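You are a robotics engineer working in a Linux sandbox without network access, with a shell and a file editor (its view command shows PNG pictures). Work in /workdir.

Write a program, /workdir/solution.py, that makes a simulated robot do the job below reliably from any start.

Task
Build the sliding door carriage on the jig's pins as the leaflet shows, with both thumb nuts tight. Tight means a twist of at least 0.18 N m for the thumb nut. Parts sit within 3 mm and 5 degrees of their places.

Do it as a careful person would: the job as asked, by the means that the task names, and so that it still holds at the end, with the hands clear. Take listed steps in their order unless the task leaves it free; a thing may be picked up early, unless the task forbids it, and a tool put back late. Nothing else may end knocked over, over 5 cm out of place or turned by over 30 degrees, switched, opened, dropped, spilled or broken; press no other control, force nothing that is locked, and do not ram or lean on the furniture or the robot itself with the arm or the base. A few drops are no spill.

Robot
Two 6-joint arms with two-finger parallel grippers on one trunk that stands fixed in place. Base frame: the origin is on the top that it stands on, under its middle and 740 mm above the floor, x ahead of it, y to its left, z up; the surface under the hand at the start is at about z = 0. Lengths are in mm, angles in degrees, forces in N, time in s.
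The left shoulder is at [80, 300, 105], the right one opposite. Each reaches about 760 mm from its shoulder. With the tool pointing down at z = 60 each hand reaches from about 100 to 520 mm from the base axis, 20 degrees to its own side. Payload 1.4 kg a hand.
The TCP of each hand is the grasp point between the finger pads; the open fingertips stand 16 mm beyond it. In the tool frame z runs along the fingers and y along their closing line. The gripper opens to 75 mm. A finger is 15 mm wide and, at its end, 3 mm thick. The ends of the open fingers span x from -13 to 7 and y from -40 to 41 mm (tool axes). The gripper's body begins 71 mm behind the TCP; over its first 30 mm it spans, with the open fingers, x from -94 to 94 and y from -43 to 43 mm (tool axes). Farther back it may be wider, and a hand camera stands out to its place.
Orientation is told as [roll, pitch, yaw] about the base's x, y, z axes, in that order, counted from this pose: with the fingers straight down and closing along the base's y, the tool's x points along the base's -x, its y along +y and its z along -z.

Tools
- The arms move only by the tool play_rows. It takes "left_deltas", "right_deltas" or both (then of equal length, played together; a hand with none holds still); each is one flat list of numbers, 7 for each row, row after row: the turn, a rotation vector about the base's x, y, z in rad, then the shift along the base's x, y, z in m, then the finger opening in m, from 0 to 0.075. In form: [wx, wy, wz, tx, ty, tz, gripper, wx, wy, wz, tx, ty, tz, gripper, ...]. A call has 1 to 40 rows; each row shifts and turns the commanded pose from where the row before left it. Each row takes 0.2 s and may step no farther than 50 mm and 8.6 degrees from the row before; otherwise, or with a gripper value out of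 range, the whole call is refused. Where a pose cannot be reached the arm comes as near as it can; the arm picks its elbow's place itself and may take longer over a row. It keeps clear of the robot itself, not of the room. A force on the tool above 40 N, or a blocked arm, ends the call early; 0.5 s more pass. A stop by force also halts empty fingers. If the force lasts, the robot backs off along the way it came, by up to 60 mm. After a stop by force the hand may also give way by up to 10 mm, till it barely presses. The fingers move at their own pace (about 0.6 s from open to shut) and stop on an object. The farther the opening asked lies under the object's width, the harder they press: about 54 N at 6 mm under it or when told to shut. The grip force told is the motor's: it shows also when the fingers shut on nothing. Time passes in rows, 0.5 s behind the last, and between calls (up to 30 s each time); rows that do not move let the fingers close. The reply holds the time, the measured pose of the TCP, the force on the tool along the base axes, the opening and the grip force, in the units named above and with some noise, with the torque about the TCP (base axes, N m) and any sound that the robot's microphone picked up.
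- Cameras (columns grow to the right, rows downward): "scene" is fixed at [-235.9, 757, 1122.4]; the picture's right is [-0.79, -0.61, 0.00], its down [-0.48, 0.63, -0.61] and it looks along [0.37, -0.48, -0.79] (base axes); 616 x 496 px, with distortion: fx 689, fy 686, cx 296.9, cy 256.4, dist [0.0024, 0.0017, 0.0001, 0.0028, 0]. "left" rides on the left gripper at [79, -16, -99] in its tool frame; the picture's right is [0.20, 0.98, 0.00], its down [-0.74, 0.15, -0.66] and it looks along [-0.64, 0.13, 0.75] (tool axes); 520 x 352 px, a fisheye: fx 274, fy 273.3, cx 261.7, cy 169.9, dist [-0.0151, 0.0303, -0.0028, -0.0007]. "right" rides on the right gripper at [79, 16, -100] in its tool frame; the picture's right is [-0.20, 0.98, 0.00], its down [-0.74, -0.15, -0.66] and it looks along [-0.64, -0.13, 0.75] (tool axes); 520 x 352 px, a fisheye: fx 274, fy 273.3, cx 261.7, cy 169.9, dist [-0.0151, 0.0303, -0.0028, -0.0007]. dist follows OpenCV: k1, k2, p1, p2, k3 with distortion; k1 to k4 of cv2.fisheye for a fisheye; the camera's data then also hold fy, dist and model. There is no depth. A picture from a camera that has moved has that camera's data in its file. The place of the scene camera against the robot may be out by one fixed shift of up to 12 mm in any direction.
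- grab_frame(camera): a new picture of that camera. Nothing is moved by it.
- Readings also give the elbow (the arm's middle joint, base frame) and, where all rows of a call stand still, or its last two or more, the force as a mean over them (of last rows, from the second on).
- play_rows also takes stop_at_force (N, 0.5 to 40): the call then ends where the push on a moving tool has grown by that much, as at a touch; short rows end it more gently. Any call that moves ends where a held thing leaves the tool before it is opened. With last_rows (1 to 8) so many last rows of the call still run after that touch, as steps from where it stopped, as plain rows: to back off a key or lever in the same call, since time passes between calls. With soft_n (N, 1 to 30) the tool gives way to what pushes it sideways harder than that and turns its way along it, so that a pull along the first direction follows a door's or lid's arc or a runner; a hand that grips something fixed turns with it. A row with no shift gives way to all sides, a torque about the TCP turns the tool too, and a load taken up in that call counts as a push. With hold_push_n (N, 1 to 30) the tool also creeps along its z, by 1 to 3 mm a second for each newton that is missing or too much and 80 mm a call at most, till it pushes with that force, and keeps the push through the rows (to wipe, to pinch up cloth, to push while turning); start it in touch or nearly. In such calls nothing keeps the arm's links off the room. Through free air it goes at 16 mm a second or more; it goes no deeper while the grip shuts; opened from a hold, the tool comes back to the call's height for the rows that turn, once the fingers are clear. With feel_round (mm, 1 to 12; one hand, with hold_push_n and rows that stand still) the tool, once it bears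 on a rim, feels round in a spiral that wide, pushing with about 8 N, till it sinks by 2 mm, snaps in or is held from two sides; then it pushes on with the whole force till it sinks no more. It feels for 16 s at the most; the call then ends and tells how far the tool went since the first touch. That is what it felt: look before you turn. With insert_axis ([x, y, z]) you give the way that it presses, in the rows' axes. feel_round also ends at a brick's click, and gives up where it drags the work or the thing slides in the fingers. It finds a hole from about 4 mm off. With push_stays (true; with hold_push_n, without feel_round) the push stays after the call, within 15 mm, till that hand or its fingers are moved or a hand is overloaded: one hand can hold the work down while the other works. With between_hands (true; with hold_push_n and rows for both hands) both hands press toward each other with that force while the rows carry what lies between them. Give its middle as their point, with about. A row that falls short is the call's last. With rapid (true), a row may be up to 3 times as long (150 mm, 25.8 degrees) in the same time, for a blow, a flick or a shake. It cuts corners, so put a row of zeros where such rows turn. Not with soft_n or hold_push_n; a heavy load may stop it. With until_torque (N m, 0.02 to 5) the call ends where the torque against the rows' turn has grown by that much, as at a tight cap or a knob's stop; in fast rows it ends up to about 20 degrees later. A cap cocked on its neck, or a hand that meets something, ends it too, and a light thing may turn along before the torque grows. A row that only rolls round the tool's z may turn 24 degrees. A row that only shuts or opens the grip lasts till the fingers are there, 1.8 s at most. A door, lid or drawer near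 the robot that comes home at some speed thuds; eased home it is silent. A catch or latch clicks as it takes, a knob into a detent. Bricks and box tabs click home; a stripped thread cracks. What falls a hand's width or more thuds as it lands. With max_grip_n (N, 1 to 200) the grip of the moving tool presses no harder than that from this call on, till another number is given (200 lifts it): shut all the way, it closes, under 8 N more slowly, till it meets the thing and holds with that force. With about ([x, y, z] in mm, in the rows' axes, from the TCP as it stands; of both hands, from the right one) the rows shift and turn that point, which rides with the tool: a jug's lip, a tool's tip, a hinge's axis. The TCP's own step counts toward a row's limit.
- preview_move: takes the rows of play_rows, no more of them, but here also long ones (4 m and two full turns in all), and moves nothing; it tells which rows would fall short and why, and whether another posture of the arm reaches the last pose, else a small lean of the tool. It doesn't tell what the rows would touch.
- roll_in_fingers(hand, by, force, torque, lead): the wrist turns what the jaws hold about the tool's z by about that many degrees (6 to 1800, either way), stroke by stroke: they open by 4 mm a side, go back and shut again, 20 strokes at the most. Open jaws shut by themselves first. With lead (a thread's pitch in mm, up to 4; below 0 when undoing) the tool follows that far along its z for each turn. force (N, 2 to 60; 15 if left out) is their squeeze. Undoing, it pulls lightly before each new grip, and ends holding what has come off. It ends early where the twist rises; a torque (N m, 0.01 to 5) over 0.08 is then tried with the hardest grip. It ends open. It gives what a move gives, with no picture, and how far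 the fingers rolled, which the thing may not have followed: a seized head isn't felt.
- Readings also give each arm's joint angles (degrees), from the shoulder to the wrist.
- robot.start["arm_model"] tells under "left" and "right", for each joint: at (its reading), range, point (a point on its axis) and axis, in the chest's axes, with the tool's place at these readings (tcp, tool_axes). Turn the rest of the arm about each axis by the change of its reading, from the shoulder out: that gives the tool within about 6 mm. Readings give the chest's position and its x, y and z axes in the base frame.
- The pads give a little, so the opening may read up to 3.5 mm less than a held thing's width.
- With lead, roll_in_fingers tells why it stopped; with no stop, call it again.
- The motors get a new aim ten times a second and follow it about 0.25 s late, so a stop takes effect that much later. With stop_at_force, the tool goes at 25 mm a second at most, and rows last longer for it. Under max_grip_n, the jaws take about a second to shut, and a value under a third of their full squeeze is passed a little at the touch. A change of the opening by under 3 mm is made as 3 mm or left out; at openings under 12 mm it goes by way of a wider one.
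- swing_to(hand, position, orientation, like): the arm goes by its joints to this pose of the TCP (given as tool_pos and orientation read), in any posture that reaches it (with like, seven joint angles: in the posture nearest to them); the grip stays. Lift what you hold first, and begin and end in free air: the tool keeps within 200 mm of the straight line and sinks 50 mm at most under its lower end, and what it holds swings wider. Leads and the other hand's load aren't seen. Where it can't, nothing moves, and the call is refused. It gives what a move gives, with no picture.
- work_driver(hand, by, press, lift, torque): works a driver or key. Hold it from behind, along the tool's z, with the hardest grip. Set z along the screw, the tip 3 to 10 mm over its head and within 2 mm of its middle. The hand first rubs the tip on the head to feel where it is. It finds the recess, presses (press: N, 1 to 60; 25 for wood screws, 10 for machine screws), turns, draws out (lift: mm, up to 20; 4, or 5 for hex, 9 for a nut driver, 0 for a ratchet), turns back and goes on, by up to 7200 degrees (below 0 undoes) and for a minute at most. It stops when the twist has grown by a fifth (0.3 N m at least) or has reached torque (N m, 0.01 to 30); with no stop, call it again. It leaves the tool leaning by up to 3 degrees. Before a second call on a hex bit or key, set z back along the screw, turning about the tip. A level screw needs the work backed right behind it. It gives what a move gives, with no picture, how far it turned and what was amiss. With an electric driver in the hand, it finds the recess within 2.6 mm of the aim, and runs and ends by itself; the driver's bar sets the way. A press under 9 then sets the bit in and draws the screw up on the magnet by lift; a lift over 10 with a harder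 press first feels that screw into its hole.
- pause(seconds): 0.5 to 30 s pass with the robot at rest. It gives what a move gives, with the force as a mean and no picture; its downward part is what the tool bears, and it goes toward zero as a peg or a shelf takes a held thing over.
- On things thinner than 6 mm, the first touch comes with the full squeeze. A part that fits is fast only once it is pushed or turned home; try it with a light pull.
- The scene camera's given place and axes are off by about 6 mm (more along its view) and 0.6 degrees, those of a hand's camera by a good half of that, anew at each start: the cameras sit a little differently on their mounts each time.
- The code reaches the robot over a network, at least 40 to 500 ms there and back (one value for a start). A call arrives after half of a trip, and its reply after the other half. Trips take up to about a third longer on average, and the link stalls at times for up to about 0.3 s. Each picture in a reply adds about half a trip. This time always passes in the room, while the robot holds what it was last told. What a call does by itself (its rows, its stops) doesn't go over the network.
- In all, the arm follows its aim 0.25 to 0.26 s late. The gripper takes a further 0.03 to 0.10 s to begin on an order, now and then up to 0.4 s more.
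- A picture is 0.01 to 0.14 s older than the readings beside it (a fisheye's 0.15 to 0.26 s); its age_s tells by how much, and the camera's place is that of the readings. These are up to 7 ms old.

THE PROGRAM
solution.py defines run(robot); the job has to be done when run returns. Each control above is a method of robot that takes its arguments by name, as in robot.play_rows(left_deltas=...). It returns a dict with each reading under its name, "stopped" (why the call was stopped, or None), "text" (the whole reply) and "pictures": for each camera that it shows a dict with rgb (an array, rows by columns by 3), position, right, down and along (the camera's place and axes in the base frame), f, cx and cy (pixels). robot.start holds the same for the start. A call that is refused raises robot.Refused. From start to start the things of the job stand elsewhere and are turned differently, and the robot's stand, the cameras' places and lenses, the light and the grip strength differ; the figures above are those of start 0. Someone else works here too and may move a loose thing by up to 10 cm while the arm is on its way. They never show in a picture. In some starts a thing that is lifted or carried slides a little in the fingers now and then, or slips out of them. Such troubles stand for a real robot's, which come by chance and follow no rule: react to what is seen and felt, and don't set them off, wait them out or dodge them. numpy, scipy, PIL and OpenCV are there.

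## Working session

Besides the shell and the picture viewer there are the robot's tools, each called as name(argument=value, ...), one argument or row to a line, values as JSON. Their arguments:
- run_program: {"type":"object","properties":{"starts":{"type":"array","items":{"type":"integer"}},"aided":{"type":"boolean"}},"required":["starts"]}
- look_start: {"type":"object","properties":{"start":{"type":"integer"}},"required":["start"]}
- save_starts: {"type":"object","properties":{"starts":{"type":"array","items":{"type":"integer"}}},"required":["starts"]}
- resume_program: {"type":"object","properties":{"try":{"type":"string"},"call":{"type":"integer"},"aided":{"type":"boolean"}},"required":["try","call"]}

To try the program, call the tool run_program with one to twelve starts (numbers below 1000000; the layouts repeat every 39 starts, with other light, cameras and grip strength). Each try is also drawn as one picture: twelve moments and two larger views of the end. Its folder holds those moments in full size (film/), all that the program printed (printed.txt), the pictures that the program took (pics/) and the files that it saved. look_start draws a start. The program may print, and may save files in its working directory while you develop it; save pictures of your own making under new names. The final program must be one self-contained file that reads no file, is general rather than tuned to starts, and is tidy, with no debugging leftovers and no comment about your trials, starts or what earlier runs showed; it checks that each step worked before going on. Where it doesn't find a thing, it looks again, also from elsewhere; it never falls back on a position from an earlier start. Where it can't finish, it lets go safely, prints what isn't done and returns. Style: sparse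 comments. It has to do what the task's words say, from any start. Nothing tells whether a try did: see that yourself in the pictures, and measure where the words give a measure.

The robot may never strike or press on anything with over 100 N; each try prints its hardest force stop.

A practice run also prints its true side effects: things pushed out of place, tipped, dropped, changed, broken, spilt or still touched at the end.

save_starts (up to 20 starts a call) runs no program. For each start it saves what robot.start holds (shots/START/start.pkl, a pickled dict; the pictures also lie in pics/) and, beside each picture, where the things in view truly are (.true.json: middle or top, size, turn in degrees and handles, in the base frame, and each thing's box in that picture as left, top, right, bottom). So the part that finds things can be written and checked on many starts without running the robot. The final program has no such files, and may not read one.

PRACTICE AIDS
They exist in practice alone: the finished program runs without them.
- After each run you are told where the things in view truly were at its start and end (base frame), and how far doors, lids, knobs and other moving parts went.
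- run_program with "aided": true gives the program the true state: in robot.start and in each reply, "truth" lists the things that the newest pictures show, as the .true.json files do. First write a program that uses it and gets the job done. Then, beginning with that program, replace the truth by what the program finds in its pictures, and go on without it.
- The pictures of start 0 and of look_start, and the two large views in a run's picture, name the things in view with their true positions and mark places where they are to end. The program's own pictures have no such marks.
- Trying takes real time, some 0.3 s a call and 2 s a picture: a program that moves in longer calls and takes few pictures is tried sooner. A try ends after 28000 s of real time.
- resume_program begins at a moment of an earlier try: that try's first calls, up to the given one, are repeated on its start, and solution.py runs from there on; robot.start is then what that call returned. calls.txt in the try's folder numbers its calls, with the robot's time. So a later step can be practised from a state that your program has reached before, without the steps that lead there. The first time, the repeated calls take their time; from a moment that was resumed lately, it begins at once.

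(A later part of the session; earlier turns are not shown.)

```bash
cd /workdir; cat src/d_picture.py src/e_belief.py
```

```text
# ---------------------------------------------------------------- pictures

# Red and blue against green, as multiples of the table top's; range of brightness; leeway.
COLOURS = {
    "table": (1, 1, 0.55, 1.08, 1), "plywood": (0.98, 0.98, 1.17, 1.45, 1),
    "beech": (1.04, 0.96, 0.9, 1.22, 1), "paper": (0.9, 1.19, 0.9, 1.4, 1),
    "brass": (1.12, 0.5, 0.4, 1.25, 1.4), "red": (2.1, 1.16, 0.33, 0.72, 2.5),
    "orange": (1.38, 0.77, 0.55, 1.05, 1.4), "blue": (0.6, 1.87, 0.4, 0.95, 2.2),
    "white": (0.88, 1.23, 0.6, 1.55, 1), "aluminium": (0.86, 1.28, 0.78, 1.6, 1),
    "steel": (0.85, 1.28, 0.5, 1.25, 1), "felt": (0.92, 1.23, 0.45, 0.9, 1),
    "black": (0.9, 1.22, 0.15, 0.58, 1),
}
TABLE_TINT = np.array([1.15, 1.0, 0.76])


def ridges(rgb, blur):
    """Edge strength in eight directions, less that of the surroundings."""
    soft = cv2.GaussianBlur(rgb, (0, 0), 0.7)
    gx, gy = cv2.Sobel(soft, -1, 1, 0) / 8, cv2.Sobel(soft, -1, 0, 1) / 8
    xx, xy, yy = (cv2.transform(p, np.ones((1, 3))) for p in (gx * gx, gx * gy, gy * gy))
    power = np.float32([(xx + yy) / 2 + np.cos(a) * (xx - yy) / 2 + np.sin(a) * xy
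                        for a in np.float32(np.arange(8) * np.pi / 4)])
    g = np.sqrt(np.maximum(power, 0))
    g = np.maximum(g - 0.7 * np.roll(g, 4, 0) - 1, 0)
    return np.array([cv2.GaussianBlur(e, (0, 0), blur) - 0.7 * cv2.blur(e, (int(8 * blur) | 1,) * 2)
                     for e in g / (g + 5)]) * np.float32(np.hypot(1, blur / 1.2))


def direction(normals):
    return np.round(np.arctan2(normals[..., 1], normals[..., 0]) * 8 / np.pi).astype(int) % 8


class Picture:
    """One camera picture with its lens; T is the camera's pose as read."""

    def __init__(self, data):
        self.rgb = np.asarray(data["rgb"], np.float32)
        self.h, self.w = self.rgb.shape[:2]
        self.f = np.array([data["f"], data.get("fy", data["f"])])
        self.c = np.array([data["cx"], data["cy"]])
        self.k = np.r_[data.get("dist", []), np.zeros(5)]
        self.fisheye = data.get("model") == "fisheye"
        axes = np.transpose([data["right"], data["down"], data["along"]])
        self.T = pose(orthonormal(axes), data["position"])
        self.light = cv2.GaussianBlur(((self.rgb + 1) / 256) ** 2.2, (0, 0), 0.6)
        self.hidden = np.pad(np.zeros((self.h - 6, self.w - 6), np.uint8), 3, constant_values=1)
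        self._ridges, self._colours = {}, {}

    def _radial(self, t2):
        k = self.k
        if self.fisheye:
            return 1 + t2 * (k[0] + t2 * (k[1] + t2 * (k[2] + t2 * k[3])))
        return 1 + t2 * (k[0] + t2 * (k[1] + t2 * k[4]))

    def _distort(self, a, b):
        r2, k = a * a + b * b, self.k
        scale = self._radial(r2) + 2 * (k[2] * b + k[3] * a)
        return a * scale + k[3] * r2, b * scale + k[2] * r2

    def project(self, X):
        """Pixels of points given in the camera's frame."""
        x, y, z = X[..., 0], X[..., 1], X[..., 2]
        if self.fisheye:
            r = np.sqrt(x * x + y * y) + 1e-9
            t = np.minimum(np.arctan2(r, z), 1.7)
            scale = t * self._radial(t * t) / r
            a, b = x * scale, y * scale
        else:
            a, b = self._distort(*(np.clip(v / np.maximum(z, 1e-3), -2, 2) for v in (x, y)))
        return np.stack([a * self.f[0] + self.c[0], b * self.f[1] + self.c[1]], -1)

    def slopes(self, uv):
        """How steeply the rays through these pixels rise, roughly."""
        d = (uv - self.c) / self.f
        r = norm(d, axis=1, keepdims=True) + 1e-9
        return unit(np.c_[d, r / np.tan(r) if self.fisheye else r ** 0]) @ self.T[2, :3]

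    def cover(self, X, margin):
        """Marks the outline of a convex set of points as hidden."""
        corners = cv2.convexHull(np.round(self.project(X)).astype(np.int32))
        cv2.fillConvexPoly(self.hidden, corners, 1)
        cv2.polylines(self.hidden, [corners], True, 1, 2 * margin + 1)

    def resample(self, image, uv):
        return cv2.remap(image, uv.astype(np.float32), None, cv2.INTER_LINEAR,
                         borderMode=cv2.BORDER_REPLICATE)

    def _index(self, uv):
        u = np.clip(uv[..., 0] + 0.5, 0, self.w - 1).astype(int)
        return np.clip(uv[..., 1] + 0.5, 0, self.h - 1).astype(int), u

    def clear(self, uv):
        return self.hidden[self._index(uv)] == 0

    def lookup(self, image, uv, unseen, layer=()):
        index = self._index(uv)
        return np.where(self.hidden[index], unseen, image[layer + index])

    def trace(self, T, P, tangents):
        """Pixels and normals of edge points, and the pixels that 1 mm of edge takes up."""
        uv = self.project(apply(T, P))
        d = (self.project(apply(T, P + 0.1 * tangents)) - uv) * 10
        return uv, unit(d[:, ::-1] * (-1, 1)), norm(d, axis=1)

    def sensitivity(self, T, P):
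        """Pixel motion (n, 2, 6) per twist of the points' frame."""
        steps = np.r_[[1e-4] * 3, [1e-2] * 3]
        moved = self.project(apply(T @ nudge(np.diag(steps)), P)) - self.project(apply(T, P))
        return np.moveaxis(moved, 0, -1) / steps

    def find_edges(self, uv, n, reach, low=-99.0, high=99.0):
        """Offset along each normal to the best edge between low and high, and its contrast."""
        s = np.arange(-np.ceil(reach) - 1.5, np.ceil(reach) + 1.6, 0.5)
        along = np.array([-1.0, 0, 1])[:, None] * (n[:, ::-1] * (1, -1))[:, None]
        G = (uv[:, None] + s[:, None] * n[:, None])[:, :, None] + along[:, None]
        v = self.resample(self.light, G.reshape(len(uv), -1, 2)).reshape(len(uv), -1, 3, 3).mean(2)
        g = norm(v[:, 2:] - v[:, :-2], axis=2)
        a, b, c, s = g[:, :-2], g[:, 1:-1], g[:, 2:], s[2:-2]
        contrast = 116 * b / (v[:, 2:-2].mean(2) + 0.004) ** 0.55
        peak = (b >= a) & (b > c) & (s > np.reshape(low, (-1, 1))) & (s < np.reshape(high, (-1, 1)))
        best = (peak * np.sqrt(contrast) * np.exp(-0.5 * (s / (0.8 * reach)) ** 2)).argmax(1)
        i = np.arange(len(uv)), best
        offset = s[best] + 0.25 * (a[i] - c[i]) / np.minimum(a[i] - 2 * b[i] + c[i], -1e-9)
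        return offset * peak[i], contrast[i] * peak[i]

    def ridges(self, blur):
        if blur not in self._ridges:
            self._ridges[blur] = ridges(self.rgb, blur)
        return self._ridges[blur]

    @cached_property
    def table(self):
        """The table top's colour all over the picture, as if nothing were clipped."""
        uv = grid(np.arange(4, self.w - 4, 6), np.arange(4, self.h - 4, 6))
        c = self.rgb[uv[:, 1], uv[:, 0]] + 1.0
        for k in (1, 0):
            c[:, k] = np.where(c[:, k] > 248, np.maximum(
                c[:, k], c[:, k + 1] * TABLE_TINT[k] / TABLE_TINT[k + 1]), c[:, k])
        tint = np.log(c / c[:, 1:2] / TABLE_TINT)
        tan = self.clear(uv) & (self.slopes(uv) < -0.3) & (np.abs(tint).max(1) < 0.2) & (c[:, 1] > 80)
        if tan.sum() < 40:
            return np.broadcast_to(np.float32(170 * TABLE_TINT), self.rgb.shape)

        def terms(p):
            a, b = ((p - self.c) / 300).T
            return np.c_[a * 0 + 1, a, b, a * a, a * b, b * b]

        A, y = terms(uv[tan]), np.log(c[tan])
        level = np.median(y - y[:, 1:2], 0) + np.percentile(y[:, 1], 40)
        fit = np.zeros((6, 3))
        for width in (0.15, 0.1, 0.07, 0.07):
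            w = 1 / (1 + ((y - level - A @ fit) ** 2).sum(1, keepdims=True) / width ** 2) ** 2
            fit = np.linalg.solve(A.T @ (A * w) + 8 * np.eye(6), A.T @ ((y - level) * w))
        coarse = terms(grid(np.linspace(0, self.h, 32), np.linspace(0, self.w, 32))[:, ::-1])
        return cv2.resize(np.exp(level + coarse @ fit).reshape(32, 32, 3).astype(np.float32),
                          (self.w, self.h))

    def _likeness(self, name):
        red, blue, dark, bright, leeway = COLOURS[name]
        soft = cv2.GaussianBlur(self.rgb, (0, 0), 0.7)
        weights = np.float32([[1 / 3, 1 / 3, 1 / 3], [0.8, -0.8, 0], [0.35, 0.35, -0.7]]) / leeway
        weights[0] *= 0.6
        best = np.inf
        for shade in np.exp(span(np.log(dark), np.log(bright), 0.14)):
            expected = np.minimum(cv2.transform(self.table, np.diag([red, 1, blue]) * shade), 255)
            miss = cv2.transform(soft - expected, weights)
            best = np.minimum(best, cv2.transform(miss * miss, np.ones((1, 3))))
        return 1 / (1 + best / (3 + 0.025 * soft.mean(2)) ** 2 / 4) ** 3

    def colour(self, name):
        """For each pixel, from 0 to 1: has it this colour rather than the table's?"""
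        for key in {"table", name} - set(self._colours):
            self._colours[key] = self._likeness(key)
        own = self._colours[name]
        return own / (own + self._colours["table"] * (name != "table") + 0.04)


# ---------------------------------------------------------------- estimation

class Belief:
    """Kalman filter over the errors of all links; each link keeps its own mean."""

    def __init__(self):
        self.links, self.P = [], np.zeros((0, 0))

    def add(self, link):
        self.links.append(link)
        self.P = np.pad(self.P, (0, 6))
        return slice(len(self.P) - 6, len(self.P))

    def fade(self, slot, keep, variances):
        self.P[slot] *= keep
        self.P[:, slot] *= keep
        self.P[slot, slot] += np.diag(variances) if np.ndim(variances) == 1 else variances

    def relate(self, frame, link):
        """The link's pose in another's frame or the room's, with its Jacobian and covariance."""
        T = link.pose()
        J = adjoint(inv(T)) @ (link.jacobian() - (frame.jacobian() if frame else 0))
        return inv(frame.pose()) @ T if frame else T, J, J @ self.P @ J.T

    def update(self, J, S, change, information=None):
        """Takes up a fitted change of a pose whose prior covariance was S."""
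        G = self.P @ J.T
        for link, step in zip(self.links, (G @ np.linalg.solve(S, change)).reshape(-1, 6)):
            link.correct(step)
        if information is not None:
            self.P -= G @ np.linalg.solve(np.eye(6) + information @ S, information) @ G.T
            self.P = (self.P + self.P.T) / 2


class Link:
    """An uncertain pose that rides on its parent, or stands in the room."""

    def __init__(self, belief, parent, T, variances):
        self.belief, self.slot = belief, belief.add(self)
        self.reset(parent, T, variances)

    def reset(self, parent, T, variances):
        self.parent, self.T = parent, T
        self.belief.fade(self.slot, 0, variances)

    def loosen(self, variances):
        self.belief.fade(self.slot, 1, variances)

    def pose(self):
        return self.parent.pose() @ self.T if self.parent else self.T

    def motions(self):
        return adjoint(self.pose())

    def jacobian(self):
        J = self.parent.jacobian() if self.parent else np.zeros((6, len(self.belief.P)))
        J[:, self.slot] += self.motions()
        return J

    def correct(self, step):
        self.T = self.T @ nudge(step)


class Joints(Link):
    """The tool's pose by the joints, whose readings are off by fixed amounts."""

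    def __init__(self, belief, stand, chain):
        super().__init__(belief, stand, None, rad([0.6, 1.0, 0.8, 2.5, 2.0, 3.2]) ** 2)
        self.chain, self.read, self.offsets = chain, chain.zero, np.zeros(6)

    def ground(self):
        return self.parent.pose() @ shift(*-self.chain.base)

    def pose(self):
        return self.ground() @ self.chain.tool(self.read + self.offsets)

    def motions(self):
        return adjoint(self.ground()) @ self.chain.jacobian(self.read + self.offsets)

    def correct(self, step):
        self.offsets = self.offsets + step


class Thing(Link):
    def __init__(self, belief, kind, T, variances, parent=None):
        super().__init__(belief, parent, T, variances)
        self.kind, self.shape = kind, SHAPES[kind]
        self.doubts, self.failures, self.sure, self.fallen = 0, [], False, False


def root(S):
    w, V = np.linalg.eigh(S)
    return V * np.sqrt(np.maximum(w, 0))


class Sight:
    """Fits a shape to a picture. Poses are in the camera's frame."""

    FLOOR = np.diag(spread(0.08, 0.05, 0.08, 0.12))

    def __init__(self, picture, shape, others=()):
        self.picture, self.shape, self.others = picture, shape, others

    def unobstructed(self, T, P):
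        ok = self.picture.clear(self.picture.project(apply(T, P)))
        for shape, To in self.others:
            ok[ok] = ~shape.hides(apply(inv(To) @ T, P[ok]), inv(To)[:3, 3])
        return ok

    def share(self, T):
        """How much of the shape's top is in view."""
        return self.unobstructed(T, np.vstack(list(self.shape.patches.values()))).mean()

    def size(self, T):
        return self.shape.radius * self.picture.f[0] / norm(apply(T, self.shape.centre))

    def edges(self, T):
        E = self.shape.outline(inv(T)[:3, 3])
        E = E[self.unobstructed(T, E[:, 0] + 0.15 * E[:, 2])]
        rays = unit(E[:, 0] - inv(T)[:3, 3])
        return E[norm(np.cross(rays, E[:, 1]), axis=1) > 0.35, :2]

    def doubt(self, T, S):
        """By how many pixels the shape may be out."""
        J = self.picture.sensitivity(T, self.shape.skin[::1 + len(self.shape.skin) // 30])
        return np.sqrt(np.median(np.einsum("nia,ab,nib->n", J, S, J)))

    def search(self, T, S):
        """A rough fit from far off: ever closer rounds of random trials."""
        picture, L = self.picture, root(S)
        doubt, z = self.doubt(T, S), rng.standard_normal((1500, 6)) * 1.3
        best = z[0] = np.zeros(6)
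        for blur in [b for b in (6, 4, 2.5, 2.5, 1.5, 1.2) if b < max(doubt / 2, 1.6)]:
            Tb = T @ nudge(L @ best)
            E = self.edges(Tb)
            if len(E) < 12:
                break
            P, tangents = np.swapaxes(E[::1 + len(E) // 130], 0, 1)
            _, n, weight = picture.trace(Tb, P, tangents)
            poses = T @ nudge(z @ L.T)
            score = picture.lookup(picture.ridges(blur), picture.project(apply(poses, P)),
                                   0.1, (direction(n),)) @ weight / weight.sum()
            order = np.argsort(0.006 * (z * z).sum(1) - score - 0.7 * self.colouring(poses, Tb))
            best, J = z[order[0]], picture.sensitivity(Tb, P).reshape(-1, 6) @ L
            step = root(np.linalg.inv(4 * np.eye(6) + J.T @ J / len(P) / (0.45 * blur) ** 2))
            z = z[order[(60 * rng.random(600) ** 2).astype(int)]] + rng.standard_normal((600, 6)) @ step.T
            z[0] = best
        return T @ nudge(L @ best)

    def colouring(self, poses, T):
        """How well the poses put the shape's colours on the picture's, from 0 to 1."""
        total, count = 0, 1
        for name, P in self.shape.patches.items():
            P = P[self.unobstructed(T, P)] if name in COLOURS else []
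            if len(P):
                uv = self.picture.project(apply(poses, P[::1 + len(P) // 60]))
                total += len(P) * self.picture.lookup(self.picture.colour(name), uv, 0.3).mean(-1)
                count += len(P)
        return total / count

    def refine(self, T0, S, T, reach):
        """Pulls the shape's edges onto the picture's; gives pose, information and support."""
        picture, information, support = self.picture, np.zeros((6, 6)), 0.0
        reaches = [r for r in (5, 3.5, 2.5) if r <= reach] + [2, 1.5, 1.5]
        for i, r in enumerate(reaches):
            if i % 3 == 0:
                P, tangents = np.swapaxes(self.edges(T), 0, 1)
                if len(P) < 12:
                    return T, np.zeros((6, 6)), 0.0
                uv, n, scale = picture.trace(T, P, tangents)
                low, high = self._windows(uv, n)
                length = np.minimum(scale * self.shape.step, 8) * ramp(np.minimum(-low, high), 0.3, 1.5)
            uv, n, _ = picture.trace(T, P, tangents)
            offset, contrast = picture.find_edges(uv, n, r, low, high)
            J = np.einsum("ni,nia->na", n, picture.sensitivity(T, P))
            off, step = twist(inv(T0) @ T), np.zeros(6)
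            for _ in range(3):
                w = length / 4 * ramp(contrast, 2, 14) / (1 + ((offset - J @ step) / (0.3 * r)) ** 2)
                information = J.T @ (J * w[:, None])
                step = np.linalg.solve(S @ information + np.eye(6), S @ J.T @ (w * offset) - off)
            T = T @ nudge(step)
            hits = ramp(contrast, 2, 6) * ramp(np.abs(offset - J @ step), 1.0, 0.6)
            support = hits @ length / (length.sum() + 10)
        return T, information, support

    @staticmethod
    def _windows(uv, n):
        """Each edge point may look half way to the next edge that runs beside it."""
        near = cKDTree(uv).query(uv, min(30, len(uv)))[1]
        d = uv[near] - uv[:, None]
        s = (d * n[:, None]).sum(2)
        t = np.abs(d[..., 0] * n[:, None, 1] - d[..., 1] * n[:, None, 0])
        rival = (t < 4) & (np.abs((n[near] * n[:, None]).sum(2)) > 0.8) & (np.abs(s) > 0.3 + 0.3 * t)
        return np.where(rival & (s < 0), s, -99).max(1) / 2, np.where(rival & (s > 0), s, 99).min(1) / 2

    def fit(self, T0, S):
        doubt = self.doubt(T0, S)
        fits = [self.refine(T0, S, T0, 2 * doubt)] if doubt < 5 else []
        if not fits or fits[0][2] < 0.6 and doubt > 1:
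            fits.append(self.refine(T0, S, self.search(T0, S), 2 * doubt))
        return max(fits, key=lambda f: f[2])
```

```bash
cd /workdir; cat src/f_hand.py src/g_arm.py
```

```text
# ---------------------------------------------------------------- the hand's own shape

# Points of a finger in the tool's frame, y counted outward from the pad.
FINGER_EDGES = np.array([
    [(5.38, 2.79, 16.61), (5.65, 7.51, -11.03)], [(5.65, 7.51, -11.03), (5.48, 24.42, -51.18)],
    [(-6.88, -0.14, 15.11), (-52.32, 2.48, -35.8)], [(5.0, 0.16, 16.06), (5.38, 2.79, 16.61)],
    [(5.0, 0.16, 16.06), (-6.88, -0.14, 15.11)]])
FINGER_HULLS = [
    np.array([(5, 0, 16), (5.4, 2.8, 16.6), (-7, 0, 15), (-7, 2.8, 15),
              (5.6, 7.5, -11), (5.6, 0, -11), (-30, 1, -11), (-30, 5, -11)]),
    np.array([(5.6, 7.5, -11), (5.6, 0, -11), (-30, 1, -11), (-30, 5, -11), (5.5, 24.4, -51),
              (5.5, 25, -68), (5.5, 0, -68), (-75, 3, -62), (-65, 20, -68)])]


FINGER = np.array([(x, y, z) for z in np.r_[span(16, -11, 5), span(-21, -68, 12)]
                   for x in span(5.5, 0.89 * z - 21, 5 if z > -12 else 12)
                   for y in (0, np.interp(z, (-51, -11, 16), (24, 7.5, 3)))])


def fingers(P, opening):
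    return [(P + np.multiply.outer(opening, [EY / 2])) * (1, side, 1) for side in BOTH]


def hide_fingers(picture, mount, opening):
    for hull in FINGER_HULLS:
        for P in fingers((hull[:, None] + hull).reshape(-1, 3) / 2, opening):
            picture.cover(apply(inv(mount), P), 2)
    picture.cover(apply(inv(mount), grid([-60, 8], span(-46, 46, 16), [-68, -110])), 3)


def calibrate_mount(picture, mount, opening):
    """Finds the camera's true place on the hand from the outline of the fingers."""
    counts = (10, 12, 20, 2, 2)
    P = np.vstack([np.linspace(a, b, k + 2)[1:-1] for (a, b), k in zip(FINGER_EDGES, counts)])
    tangents = np.repeat(unit(FINGER_EDGES[:, 1] - FINGER_EDGES[:, 0]), counts, 0)
    P, tangents = np.vstack(fingers(P, opening)), np.vstack(fingers(tangents, 0))
    T0 = inv(mount)
    A = adjoint(mount)
    S = A @ np.diag(spread(0.25, 0.25, 4, 4)) @ A.T
    _, n, _ = picture.trace(T0, P, tangents)
    trials = pose(t=grid(*[span(-12, 12, 1.0)] * 3)) @ T0
    T = trials[piecewise(lambda T: picture.lookup(picture.ridges(1.5), picture.project(apply(T, P)),
                                                  0, (direction(n),)).sum(1), trials).argmax()]
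    for reach in (3, 2, 2, 1.5, 1.5):
        uv, n, _ = picture.trace(T, P, tangents)
        offset, contrast = picture.find_edges(uv, n, reach)
        J = np.einsum("ni,nia->na", n, picture.sensitivity(T, P))
        w = 4 * ramp(contrast, 5, 30) / (1 + (3 * offset / reach) ** 2)
        T = T @ nudge(np.linalg.solve(S @ J.T @ (J * w[:, None]) + np.eye(6),
                                      S @ J.T @ (w * offset) - twist(inv(T0) @ T)))
    return inv(T)


# ---------------------------------------------------------------- arms

PLAY = spread(0.12, 0.15, 0.5, 0.5)


def beads(a, b, radius, count):
    return np.c_[np.linspace(a, b, count), np.full(count, radius)]


POLE = np.vstack([beads((0, 0, 10), (0, 0, 70), 50, 3), beads((-4, 0, 90), (-169, 0, 545), 30, 18),
                  beads((-140, 0, 620), (-130, 0, 680), 90, 2)])
HAND = np.vstack([beads((-55, -12, -92), (-55, 12, -92), 40, 2), beads((-10, -22, -88), (-10, 22, -88), 25, 3),
                  beads((10, 0, -110), (62, 0, -112), 14, 4), [(82, 0, -104, 27), (-44, 0, -135, 42)]])


def balls(P, radii=0.0):
    return np.concatenate([P, np.broadcast_to(np.reshape(radii, (-1, 1)), P.shape[:-1] + (1,))], -1)


def finger_balls(T, opening):
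    return balls(apply(T, np.concatenate(fingers(FINGER, opening), -2)))


def lowest(B):
    return (B[..., 2] - B[..., 3]).min(-1)


class Arm:
    """One arm: where it truly is, and how to move it there."""

    def __init__(self, robot, belief, name):
        start = robot.start
        self.robot, self.name, self.side = robot, name, 1 if name == "left" else -1
        self.chain = chain = Chain(start["arm_model"][name], np.array(start["chest position"]))
        self.joints = Joints(belief, Link(belief, None, shift(*chain.base), spread(0.3, 0.3, 13, 10)), chain)
        self.flange = Link(belief, self.joints, np.eye(4), spread(0.3, 0.3, 1.5, 1.5))
        self.tool = Link(belief, self.flange, np.eye(4), PLAY)
        p = chain.points
        self.bulk = [(0, beads(chain.base + 30 * EZ, p[1], 55, 3)), (1, beads(p[1], p[2], 45, 7)),
                     (2, beads(p[2], p[2] + 40 * EZ, 62, 2)), (2, beads(p[2] + 40 * EZ, p[3], 45, 7)),
                     (3, beads(p[3], chain.wrist, 55, 3)), (4, beads(chain.wrist, p[5], 45, 2))]
        self.held, self.held_width, self.opening, self.reading = None, 0.0, 75.0, np.eye(4)
        self.read(start)
        self.aim = self.reading
        self.lens = Picture(start["pictures"][name])
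        mount = calibrate_mount(self.lens, inv(self.reading) @ self.lens.T, self.width)
        hide_fingers(self.lens, mount, 0)
        self.camera = Link(belief, self.tool, mount, np.zeros(6))
        _, J, S = belief.relate(None, self.tool)
        belief.update(J, S, np.zeros(6), np.diag([0, 0, 0, 1, 1, 1]) / 6 ** 2)

    def read(self, reply):
        R = Rotation.from_euler("xyz", reply[self.name + "_orientation"], degrees=True).as_matrix()
        T = pose(R, reply[self.name + "_tool_pos"]) @ DOWN
        moved = twist(inv(self.reading) @ T)
        way = norm(moved[3:]) + 200 * norm(moved[:3])
        keep = np.exp(-max(way - 0.7, 0) / 60) * (0.8 if way > 1.2 else 1)
        self.tool.T = between(np.eye(4), self.tool.T, keep)
        self.tool.belief.fade(self.tool.slot, keep, (1 - keep ** 2) * PLAY)
        self.reading, self.joints.read = T, self.chain.solve(T)
        self.width = reply[self.name + "_gripper_width"]
        self.force = np.array(reply[self.name + "_ft_force"])
        self.torque = np.array(reply[self.name + "_torque"])

    def pose(self):
        return self.tool.pose()

    def solve(self, T):
        """The joint readings that truly put the tool at T."""
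        T = inv(self.joints.ground()) @ T @ inv(self.flange.T @ self.tool.T)
        return self.chain.solve(T) - self.joints.offsets

    def room(self, q):
        return np.minimum(self.chain.room(q), self.chain.room(q + self.joints.offsets) + 2)

    def place(self, q):
        """The tool's true pose at these joint readings."""
        return (self.joints.ground() @ self.chain.tool(q + self.joints.offsets)
                @ self.flange.T @ self.tool.T)

    def spheres(self, q):
        """The arm's bulk as rows of x, y, z and radius."""
        links = self.joints.ground() @ self.chain.links(q + self.joints.offsets)
        parts = [(links[..., i, :, :], b) for i, b in self.bulk] + [(self.place(q), HAND)]
        return np.concatenate([balls(apply(T, b[:, :3]), b[:, 3]) for T, b in parts], -2)

    def hand(self, q):
        """The same for the hand alone, with its fingers and what they hold."""
        T = self.place(q)
        parts = [balls(apply(T, HAND[:, :3]), HAND[:, 3]), finger_balls(T, self.width)[..., ::3, :]]
        if self.held:
            parts.append(balls(apply(T @ self.held.T, thin(self.held.shape.skin, 150))))
        return np.concatenate(parts, -2)

    def posture(self, swing, out, up, tilt=0.0, yaw=0.0):
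        """Joint readings for a tool that far out and up, leaning outward by tilt."""
        return self.solve(shift(*self.chain.base) @ turn(EZ, swing) @ shift(out, 0, up)
                          @ turn(EY, -rad(tilt)) @ turn(EZ, rad(yaw)) @ DOWN)

    def bearing(self, p):
        d = p[..., :2] - self.chain.base[:2]
        return np.arctan2(d[..., 1], d[..., 0]), norm(d, axis=-1)

    def strain(self, T, rise):
        """How awkward the tool poses are, with a straight way up from them; inf out of reach."""
        q = self.solve(T)
        room = np.minimum(self.room(q), self.room(self.solve(shift(z=rise) @ T)))
        return np.where(room > 1.5, ramp(room, 9, 1.5) + 0.07 * q[..., 5] ** 2, np.inf)

    def rows(self, poses):
        path = np.concatenate([[self.aim], poses])
        steps = difference(path[:-1], path[1:]) / (1, 1, 1, 1000, 1000, 1000)
        return np.c_[steps, np.full(len(steps), self.opening / 1000)]

    def allows(self, path):
        """Whether the robot would follow these postures."""
        rows = self.rows(self.chain.tool(thin(path[::-1], 20)[::-1]))
        return "short" not in self.robot.preview_move(**{self.name + "_deltas": rows.ravel().tolist()})["text"]

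    def play(self, poses, **options):
        """Sends the aim through poses; gives why it was stopped, if it was."""
        rows = self.rows(poses)
        for first in range(0, len(rows), 40):
            deltas = {self.name + "_deltas": rows[first:first + 40].ravel().tolist()}
            reply = self.robot.play_rows(**deltas, **options)
            self.read(reply)
            if reply["stopped"] or "out of reach" in reply["text"]:
                self.aim = self.reading
                return reply["stopped"] or "out of reach"
        self.aim = poses[-1]

    def move(self, poses):
        if reason := self.play(poses):
            raise Trouble(f"the {self.name} arm was stopped: {reason}")

    def glide(self, postures, pace=1.0):
        """Follows postures from the present one, starting and ending gently."""
        q = densify(np.vstack([self.chain.solve(self.aim), postures]), 0.03)
        T = self.chain.tool(q)
        steps = difference(T[:-1], T[1:])
        way = np.r_[0, np.cumsum(np.maximum(norm(steps[:, :3], axis=1) / 0.14, norm(steps[:, 3:], axis=1) / 45))]
        t = np.linspace(0, 1, int(1.5 * way[-1] / pace) + 4)[1:]
        at = np.r_[t * t * (3 - 2 * t), 1] * way[-1]
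        self.move(self.chain.tool(np.transpose([np.interp(at, way, joint) for joint in q.T])))
        self.aim = between(self.aim, self.reading, 0.4)

    def toward(self, T, stride=8.0):
        """Aims that move the tool by as much as it is away from T; a slight turn is left out."""
        way = difference(self.reading, self.chain.tool(self.solve(T)))
        way[:3] *= norm(way[:3]) > rad(0.9)
        count = int(max(norm(way[:3]) / 0.05, norm(way[3:]) / stride)) + 1
        steps = np.outer(np.arange(1, count + 1) / count, way)
        return pose(rot(steps[:, :3]) @ self.aim[:3, :3], self.aim[:3, 3] + steps[:, 3:])

    def descend(self, T, tolerance):
        """Closes in on T from above, in ever shorter steps; gives False if something bears the hand up."""
        for _ in range(12):
            miss = difference(self.pose(), T)
            height, aside = -miss[5], norm(miss[3:5])
            if height < 0.7 and aside < tolerance and norm(miss[:3]) < rad(1.5):
                break
            if self.reading[2, 3] - self.aim[2, 3] > (10 if self.force[2] > 6 else 20):
                return height < 2
            rest = 0 if height < 4 else min(height, max(0.25 * height, 2 * aside))
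            self.move(self.toward(shift(z=min(height, 0) + rest) @ T))
        return True

    def wiggle(self, radius):
        angles = span(0, 2 * np.pi, 0.8)
        self.move([*shift(radius * np.cos(angles), radius * np.sin(angles)) @ self.aim, self.aim])

    def grip(self, opening):
        self.opening = opening
        self.move([self.aim] * 2)

    def holds(self):
        return self.held is not None and self.width > self.held_width - 3.5
```

```bash
cd /workdir; cat src/h_world.py
```

```text
# ---------------------------------------------------------------- what stands where

TABLE = (-300, 850), (-800, 800)
LEANING = turn(EX, rad(60))
# How many there are of each kind, and the rating from which a fit is believed.
PARTS = {"jig": (1, 1.35), "frame": (1, 1.55), "bar": (1, 1.62), "block": (1, 1.55), "wiper": (1, 1.25),
         "buffer": (1, 1.4), "wheel": (2, 1.55), "nut": (2, 1.25), "bush": (2, 1.0)}
ORDER = [*PARTS, "rests", "leaflet"]
# The turns about x and y, in degrees, by which a part may tip over when it falls.
TIPPED = {"bush": [(0, 103)], "wheel": [(0, 90)], "nut": [(0, 90), (0, 180)],
          "block": [(0, 90), (0, -90), (-90, 0), (180, 0)], "wiper": [(90, 0), (0, 90), (0, -90)],
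          "buffer": [(90, 0), (0, -90)]}


def lying(kind, across):
    """How little is known of a thing on the table; the long ones may lie on their rests."""
    if kind in ("frame", "bar"):
        return spread(4, across, across, 4)
    return spread(0.1, 0 if kind in ROUND else across * (0.5 if kind == "jig" else 2), across, 0.1)


def in_grip(T, pivot, skew, aside, down):
    """Covariance of a part at T in the tool: it is held square to the pads but may swing or sink."""
    closing, middle = T[1, :3], apply(inv(T), 10 * EZ)
    swing = rad(pivot) * np.r_[closing, np.cross(middle, closing)]
    across = aside * np.r_[0, 0, 0, np.cross(closing, EZ)]
    return np.outer(swing, swing) + np.outer(across, across) + np.diag(spread(skew, skew, 0.4 * aside, down))


class Plan:
    """A picture redrawn as seen from straight above."""

    CELL, HEIGHT, PAD = 2.5, 14.0, 70

    def __init__(self, picture, world, level=0.0):
        self.picture, self.eye, self.level = picture, picture.camera.pose()[:3, 3] - level * EZ, level
        xs, ys = (np.arange(lo, hi, self.CELL) for lo, hi in TABLE)
        plane = grid(ys, xs, [level + self.HEIGHT]).reshape(len(ys), len(xs), 3)[..., [1, 0, 2]]
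        seen = world.visible(picture, picture.camera.pose(), plane[::2, ::2], ["leaflet"])
        seen = np.kron(seen, np.ones((2, 2), bool))
        x, y, w, h = cv2.boundingRect(seen.astype(np.uint8))
        crop = np.s_[y:y + max(h, 1), x:x + max(w, 1)]
        self.plane, self.seen = plane[crop], seen[crop]
        self.uv = picture.project(apply(inv(picture.camera.pose()), self.plane))
        self.lines = ridges(picture.resample(picture.rgb, self.uv), 1.2) * self.seen

    def colour(self, name):
        return np.where(self.seen, self.picture.resample(self.picture.colour(name), self.uv), np.float32(0.15))

    def scan(self, kind, count, bare=0.25):
        """The likeliest places of a kind of thing, by colour and outline, with some bare table around."""
        shape = SHAPES[kind]
        key = next(iter(shape.patches))
        height = np.median(shape.patches[key][:, 2])
        colours = {name: self.colour(name) for name in shape.patches}
        stride = 1 + int(shape.radius / 28)
        strength = cv2.blur(colours[key], (2 * stride + 1,) * 2)[::stride, ::stride]
        cells = np.argsort(-strength, None)[:min(4000, (strength > 0.25).sum())]
        i, j = np.multiply(np.unravel_index(cells, strength.shape), stride)
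        width = self.seen.shape[1] + 2 * self.PAD
        cells = ((i + self.PAD) * width + j + self.PAD)[:, None]
        colours = {name: np.pad(c, self.PAD, constant_values=0.15).ravel() for name, c in colours.items()}
        table = np.pad(self.colour("table"), self.PAD, constant_values=0.15).ravel()
        lines = np.pad(self.lines, [(0, 0)] + [(self.PAD,) * 2] * 2).reshape(8, -1)
        rim = shape.edges[(np.abs(shape.edges[:, 0, 2] - height) < 3) & (shape.edges[:, 1, 2] == 0)]
        rim = rim[::1 + len(rim) // 120]
        around = grid(*[span(-shape.radius - 25, shape.radius + 25, 4)] * 2, [2.0])
        around = around[np.abs(shape.distance(around) - 11) < 6]

        def under(T, P, most=60):
            return cells + np.round(apply(T, P[::1 + len(P) // most]) / self.CELL).astype(int) @ (1, width, 0)

        def rate(T):
            layers = direction(apply(T, np.cross(EZ, rim[:, 1])))
            return (sum(colours[name][under(T, P)].mean(1) * (1 if name == key else 0.25)
                        for name, P in shape.patches.items()) - colours[key][under(T, around)].mean(1)
                    + lines[layers, under(T, rim[:, 0], 999)].mean(1) * (2 if kind == "jig" else 0.7))

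        yaws = [0.0] if kind in ROUND else span(0, 2 * np.pi, min(0.3, 10 / shape.radius))[1:]
        scores = np.array([rate(T) for T in turn(EZ, yaws)])
        best = scores.max(0)
        places = self.eye + (self.plane[i, j] - self.eye) * (self.eye[2] - height) / (self.eye[2] - self.HEIGHT)
        for _ in range(count):
            if best.max(initial=0) < 0.2:
                return
            k = best.argmax()
            T = turn(EZ, yaws[scores[:, k].argmax()])
            if table[under(T, around)[k]].mean() >= bare:
                yield shift(*places[k, :2], self.level) @ T
            best[norm(places - places[k], axis=1) < max(25, shape.radius / 2)] = 0


class World:
    def __init__(self, robot):
        self.robot, self.belief = robot, Belief()
        self.arms = [Arm(robot, self.belief, name) for name in ("left", "right")]
        scene = Picture(robot.start["pictures"]["scene"])
        self.scene = Link(self.belief, None, scene.T, spread(0.5, 0.5, 7, 9))
        self.things, self.seen, self.decoys, self.fallen = [], {}, [], {}
        cells = grid(*(span(lo, hi, 22) for lo, hi in TABLE), [7.0])
        out = np.min([arm.bearing(cells)[1] for arm in self.arms], 0)
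        likely = ramp(out, 50, 120) * ramp(out, 800, 450) * (0.05 + 0.95 * ramp(cells[:, 0], 0, 150))
        self.cells, self.unseen = cells[likely > 0], likely[likely > 0]

    def loose(self, kind=None):
        return [t for t in self.things if kind in (None, t.kind) and t.parent is None and t.kind != "jig"]

    def every(self, kind):
        return [t for t in self.things if t.kind == kind]

    def add(self, kind, T, variances, parent=None):
        self.things.append(Thing(self.belief, kind, T, variances, parent))
        return self.things[-1]

    def gap(self, B, skip=()):
        """For each set of balls, the least gap to the things, up to 30 mm."""
        gaps = np.full(B.shape[:-1], 30.0)
        for thing in self.things:
            if thing not in skip:
                P, skin = apply(inv(thing.pose()), B[..., :3]), thing.shape.skin
                out = np.maximum(skin.min(0) - P, P - skin.max(0))
                near = np.maximum(np.maximum(out[..., 0], out[..., 1]), out[..., 2]) < B[..., 3] + 30
                gaps[near] = np.minimum(gaps[near], thing.shape.distance(P[near]) - B[..., 3][near])
        return gaps.min(-1)

    def prepare(self, data, arm=None):
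        """Makes a picture ready for use: the robot is masked out of it."""
        picture = Picture(data)
        if arm:
            hide_fingers(picture, arm.camera.T, arm.width)
        picture.camera = arm.camera if arm else self.scene
        bulk = [POLE] + [a.spheres(a.joints.read)[:-len(HAND) - 5 if a is arm else None] for a in self.arms]
        ring = turn(EZ, span(0, 2 * np.pi, 0.6))[:, :3, 0]
        view = inv(picture.camera.pose())
        for *centre, radius in np.vstack(bulk):
            c = apply(view, centre)
            if c[2] > -0.3 * norm(c) and norm(c) > 1.3 * radius:
                across = unit(np.cross(c, EX + 0.1 * EY))
                picture.cover(c + radius * ring[:, :2] @ [across, np.cross(unit(c), across)], 3)
        for a in self.arms:
            if a is not arm:
                for P in fingers(np.vstack(FINGER_HULLS), a.width):
                    X = apply(view @ a.pose(), P)
                    if X[:, 2].min() > 0:
                        picture.cover(X, 4)
        return picture

    def visible(self, picture, eye, P, screens):
        """Which points a camera at eye sees past the things of some kinds."""
        X = apply(inv(eye), P)
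        seen = picture.clear(picture.project(X)) & (norm(X, axis=-1) < (2.6 if picture.fisheye else 3) * picture.f[0])
        for thing in self.things:
            if thing.kind in screens:
                view = inv(thing.pose())
                seen[seen] = ~thing.shape.hides(apply(view, P[seen]), apply(view, eye[:3, 3]))
        return seen

    def coverage(self, picture, eye):
        """How well a camera at eye makes out a small part at each place on the table."""
        sharpness = ramp(picture.f[0] / norm(self.cells - eye[:3, 3], axis=1), 0.4, 0.9)
        return sharpness * self.visible(picture, eye, self.cells, ["leaflet", "jig"])

    def sight(self, picture, shape, T, skip=None):
        """A fitter for a shape at about T, which knows what stands in front of it."""
        view, c, others = inv(picture.camera.pose()), apply(T, shape.centre), []
        for other in self.things:
            To = view @ other.pose()
            co = apply(To, other.shape.centre)
            if other is not skip and norm(co - c * np.clip(co @ c / (c @ c), 0, 1)) < (
                    shape.radius + other.shape.radius):
                others.append((other.shape, To))
        return Sight(picture, shape, others)

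    def observe(self, picture, thing):
        """Fits one thing to the picture and learns from it. Gives None if it is not in view."""
        for last in (False, True):
            T, J, S = self.belief.relate(picture.camera, thing)
            S = S + Sight.FLOOR * (400 if thing.kind == "leaflet" else 1)
            sight = self.sight(picture, thing.shape, T, thing)
            if sight.size(T) < 7 or sight.share(T) < 0.2:
                return None
            fit, information, support = sight.fit(T, S)
            change = twist(inv(T) @ fit)
            rating = support + min(sight.colouring(fit, fit), 0.5) / 2
            if rating < 0.53 or change @ np.linalg.solve(S, change) > 30:
                thing.doubts += sight.size(T) > 10 and sight.share(T) > 0.6
                return 0.0
            if last or norm(change[:3]) < 0.015 and norm(change[3:]) < 3:
                self.belief.update(J, S, change, information)
                thing.doubts = 0
                thing.sure |= sight.size(T) > (9 if picture.fisheye else 12)
                return support
            self.belief.update(J, S, change)

    def follow_slide(self, picture, thing):
        """Allows for a held part having slid or swung, if the picture fits that better."""
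        T, _, S = self.belief.relate(picture.camera, thing)
        S, slide = S + Sight.FLOOR, in_grip(thing.T, 7, 0.7, 0.8, 4.5)
        sight = self.sight(picture, thing.shape, T, thing)
        fit, _, support = sight.refine(T, S + slide, sight.search(T, S + slide), 5)
        if support > sight.fit(T, S)[2] + 0.1:
            thing.loosen(slide)
            thing.correct(twist(inv(T) @ fit))

    def look(self, arm=None, data=None):
        """Takes a picture, checks what is known against it and searches it for what is missing."""
        camera = arm.name if arm else "scene"
        picture = self.prepare(data or self.robot.grab_frame(camera=camera)["pictures"][camera], arm)
        self.seen = {}
        if arm and arm.held:
            self.follow_slide(picture, arm.held)
        for thing in sorted(self.things, key=lambda t: ORDER.index(t.kind)):
            self.seen[thing] = self.observe(picture, thing)
            if arm and self.seen[thing] == 0 and thing.kind == "jig":
                arm.tool.loosen(spread(1, 1, 3, 3))
                self.seen[thing] = self.observe(picture, thing)
        for thing in self.loose():
            twin = any(t is not thing and norm(difference(t.pose(), thing.pose())[3:]) < 15
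                       for t in self.every(thing.kind))
            if thing.doubts > thing.sure or twin:
                self.forget(thing)
        self.unseen *= 1 - 0.85 * self.coverage(picture, picture.camera.pose())
        self.discover(picture)
        self.things = [t for t in self.things if t.sure or t.kind not in PARTS or self.missing(t.kind)]
        return picture

    def attend(self, thing, reach, weight):
        """Marks the table around a thing as worth a look."""
        near = norm(self.cells[:, :2] - thing.pose()[:2, 3], axis=1)
        self.unseen = np.maximum(self.unseen, weight * np.exp(-(near / reach) ** 2))

    def forget(self, thing):
        if thing in self.things:
            self.things.remove(thing)
            self.attend(thing, 110, 6 * thing.sure)

    def lose(self, thing):
        """Notes that a part has fallen from where it was last known."""
        self.fallen[thing.kind] = thing.pose()[:2, 3]
        self.forget(thing)

    def dismiss(self, thing):
        """Forgets what cannot be taken, and keeps it from being found again for now."""
        self.decoys.append((thing.kind, thing.pose()[:2, 3]))
        self.forget(thing)

    def missing(self, kind):
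        return max(PARTS[kind][0] - sum(t.sure for t in self.every(kind)), 0)

    def discover(self, picture):
        if not self.every("leaflet"):
            self.find_leaflet(picture)
        view, plan = inv(picture.camera.pose()), None
        for kind in [k for k in PARTS if self.missing(k)]:
            plan = plan or Plan(picture, self)
            fits = [self.either_way(picture, kind, view @ place)
                    for place in plan.scan(kind, self.missing(kind) + 2) if self.vacant(kind, place)]
            for rating, T in sorted(fits, key=lambda f: -f[0])[:self.missing(kind)]:
                if rating > PARTS[kind][1]:
                    self.plant(kind, picture, T)
            if kind in self.fallen and picture.fisheye and self.missing(kind):
                self.hunt(picture, kind)

    def vacant(self, kind, place, kinds=PARTS.keys() | {"leaflet"}):
        """Whether no known thing of these kinds accounts for what shows at this place."""
        if any(k == kind and norm(p - place[:2, 3]) < 25 for k, p in self.decoys):
            return False
        return all(t.shape.distance(apply(inv(t.pose()) @ place, SHAPES[kind].centre))
                   > (15 if t.kind == kind else -2) for t in self.things if t.kind in kinds)

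    def rated_fit(self, picture, kind, T, S, skip):
        sight = self.sight(picture, SHAPES[kind], T, skip)
        T, _, support = sight.fit(T, S + Sight.FLOOR)
        whole = ramp(sight.share(T), 0.1, 0.5 if kind == "jig" else 0.75)
        return (support + sight.colouring(T, T)) * (0.5 + 0.5 * whole), T

    def either_way(self, picture, kind, T, skip=None):
        """Rating and pose of the better fit of a thing at about T, as it is or turned round."""
        middle = shift(*next(iter(SHAPES[kind].patches.values())).mean(0)[:2])
        turns = middle @ turn(EZ, [0] if kind in ROUND + ("bar",) else [0, np.pi]) @ inv(middle)
        return max((self.rated_fit(picture, kind, T, np.diag(lying(kind, 4)), skip) for T in T @ turns),
                   key=lambda f: f[0])

    def hunt(self, picture, kind):
        """Looks for a fallen part in any attitude, on the table or on top of other things."""
        shape, eye, places = SHAPES[kind], picture.camera.pose()[:3, 3], []
        for level in (10,) if kind in TIPPED else (0, 20, 45):
            for place in Plan(picture, self, level).scan(kind, 4 if kind in TIPPED else 2, 0):
                place = self.landed(picture, shape, place)
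                near = norm(place[:2, 3] - self.fallen[kind]) < 220 and norm(place[:3, 3] - eye) < 20 * shape.radius
                if near and self.vacant(kind, place, [kind]):
                    places.append(place)
        rating, T = max((self.any_way(picture, kind, place) for place in places), key=lambda f: f[0], default=(0, 0))
        if rating > PARTS[kind][1] - 0.1:
            self.plant_fallen(kind, picture, T)

    def any_way(self, picture, kind, place, skip=None):
        """Rating and pose of the best fit of a fallen part near a place, however it lies."""
        shape, fits = SHAPES[kind], []
        for roll, pitch in rad([(0, 0), *TIPPED.get(kind, [])]):
            count = 1 if kind in ROUND and pitch % np.pi == 0 else 12 if kind in TIPPED else 2
            for yaw in heading(place) + np.arange(count) * 2 * np.pi / count:
                T = shift(*apply(place, shape.centre)) @ turn(EZ, yaw) @ turn(EY, pitch) @ turn(EX, roll)
                T = self.landed(picture, shape, T @ shift(*-shape.centre), skip)
                S = self.askew(kind, T, skip)
                rating, T = self.rated_fit(picture, kind, inv(picture.camera.pose()) @ T, S, skip)
                fits.append((rating - 0.08 * bool(roll or pitch), T))
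        return max(fits, key=lambda f: f[0])

    def landed(self, picture, shape, T, skip=None):
        """The lowest pose along the line of sight at which the shape is not sunk into anything."""
        ray = picture.camera.pose()[:3, 3] - apply(T, shape.centre)
        T = pose(t=np.outer(span(0, 70, 2) - apply(T, shape.skin)[:, 2].min(), ray / ray[2])) @ T
        gaps = self.gap(balls(apply(T, thin(shape.skin, 150)))[..., None, :], [skip])
        return T[((gaps < -1.5).mean(1) < 0.04).argmax()]

    def askew(self, kind, T, skip=None):
        """Covariance of a fallen part at about T: it may lean on what is near it."""
        shape = SHAPES[kind]
        near = self.gap(balls(apply(T, shape.skin)), [skip]) < 12
        yaw = 0 if kind in ROUND and lean(T) < 1 else 12 if kind in TIPPED else 5
        A = adjoint(inv(T) @ shift(*apply(T, shape.centre)))
        return A @ np.diag(spread(12 if near else 1.5, yaw, 2 + shape.radius / 10, 5 if near else 0.7)) @ A.T

    def find_leaflet(self, picture):
        """Tries every place on the table for a printed sheet that leans back."""
        shape, view = SHAPES["leaflet"], inv(picture.camera.pose())
        x, y, yaw = grid(span(50, 800, 25), span(-600, 600, 25), span(0, 2 * np.pi, 0.17)[1:]).T
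        feet = flat(x, y, yaw)
        feet = feet[inv(view @ feet @ LEANING)[:, 2, 3] > 100]
        busy = cv2.blur(picture.ridges(1.2).max(0), (15, 15))
        paper = picture.colour("paper")
        printed = cv2.blur(paper, (7, 7)) * ramp(cv2.dilate(busy, np.ones((9, 9))), 0.05, 0.2)
        sheet = apply(LEANING, grid(span(-195, 195, 56), span(12, 290, 56), [0]))
        beside = apply(LEANING, np.vstack([grid([-245, 245], span(20, 290, 55), [0]),
                                           grid(span(-190, 190, 64), [330], [0])]))
        before = grid(span(-190, 190, 48), [-25], [0])

        def mean_at(image, P, unseen):
            return piecewise(lambda T: picture.lookup(image, picture.project(apply(T, P)), unseen).mean(1), view @ feet)

        score = (mean_at(printed, sheet, 0.2) - 0.6 * mean_at(printed, beside, 0.2)
                 + 0.3 * mean_at(picture.colour("table"), before, 0.5))
        sight, A = Sight(picture, shape), adjoint(inv(LEANING))
        for _ in range(40):
            foot = feet[score.argmax()]
            T, _, support = sight.fit(view @ foot @ LEANING, A @ np.diag(spread(0.5, 6, 22, 5)) @ A.T)
            if support > 0.78 and sight.colouring(T, T) > 0.2 and len(sight.edges(T)) > 60:
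                self.plant("leaflet", picture, T)
                return True
            score[norm(twist(inv(foot) @ feet) * [0, 0, 150, 1, 1, 0], axis=1) < 50] = -1
        return False

    def plant(self, kind, picture, T):
        """Enters a thing that the picture shows at T."""
        T = picture.camera.pose() @ T
        if kind == "leaflet":
            T = T @ inv(LEANING)
            foot = Link(self.belief, None, flat(*T[:2, 3], heading(T)), spread(0.1, 3, 25, 1))
            thing = self.add(kind, LEANING, spread(0.3, 0.1, 0.1, 1), foot)
        else:
            eye = picture.camera.pose()[:3, 3]
            c = apply(T, SHAPES[kind].centre)
            p = T[:3, 3] + (c - eye) * T[2, 3] / (eye[2] - c[2])
            thing = self.add(kind, flat(*p[:2], heading(T)), lying(kind, 12))
            thing.fallen = kind in self.fallen
        self.seen[thing] = self.observe(picture, thing)
        if kind == "jig":
            thing.sure = True
            self.add("rests", np.eye(4), spread(0, 2, 6, 0), thing)
        if not thing.sure:
            self.attend(thing, 30, 12)

    def plant_fallen(self, kind, picture, T):
        T = picture.camera.pose() @ T
        S = self.askew(kind, T)
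        thing = self.add(kind, T, S)
        thing.fallen = True
        self.seen[thing] = self.observe(picture, thing)
```

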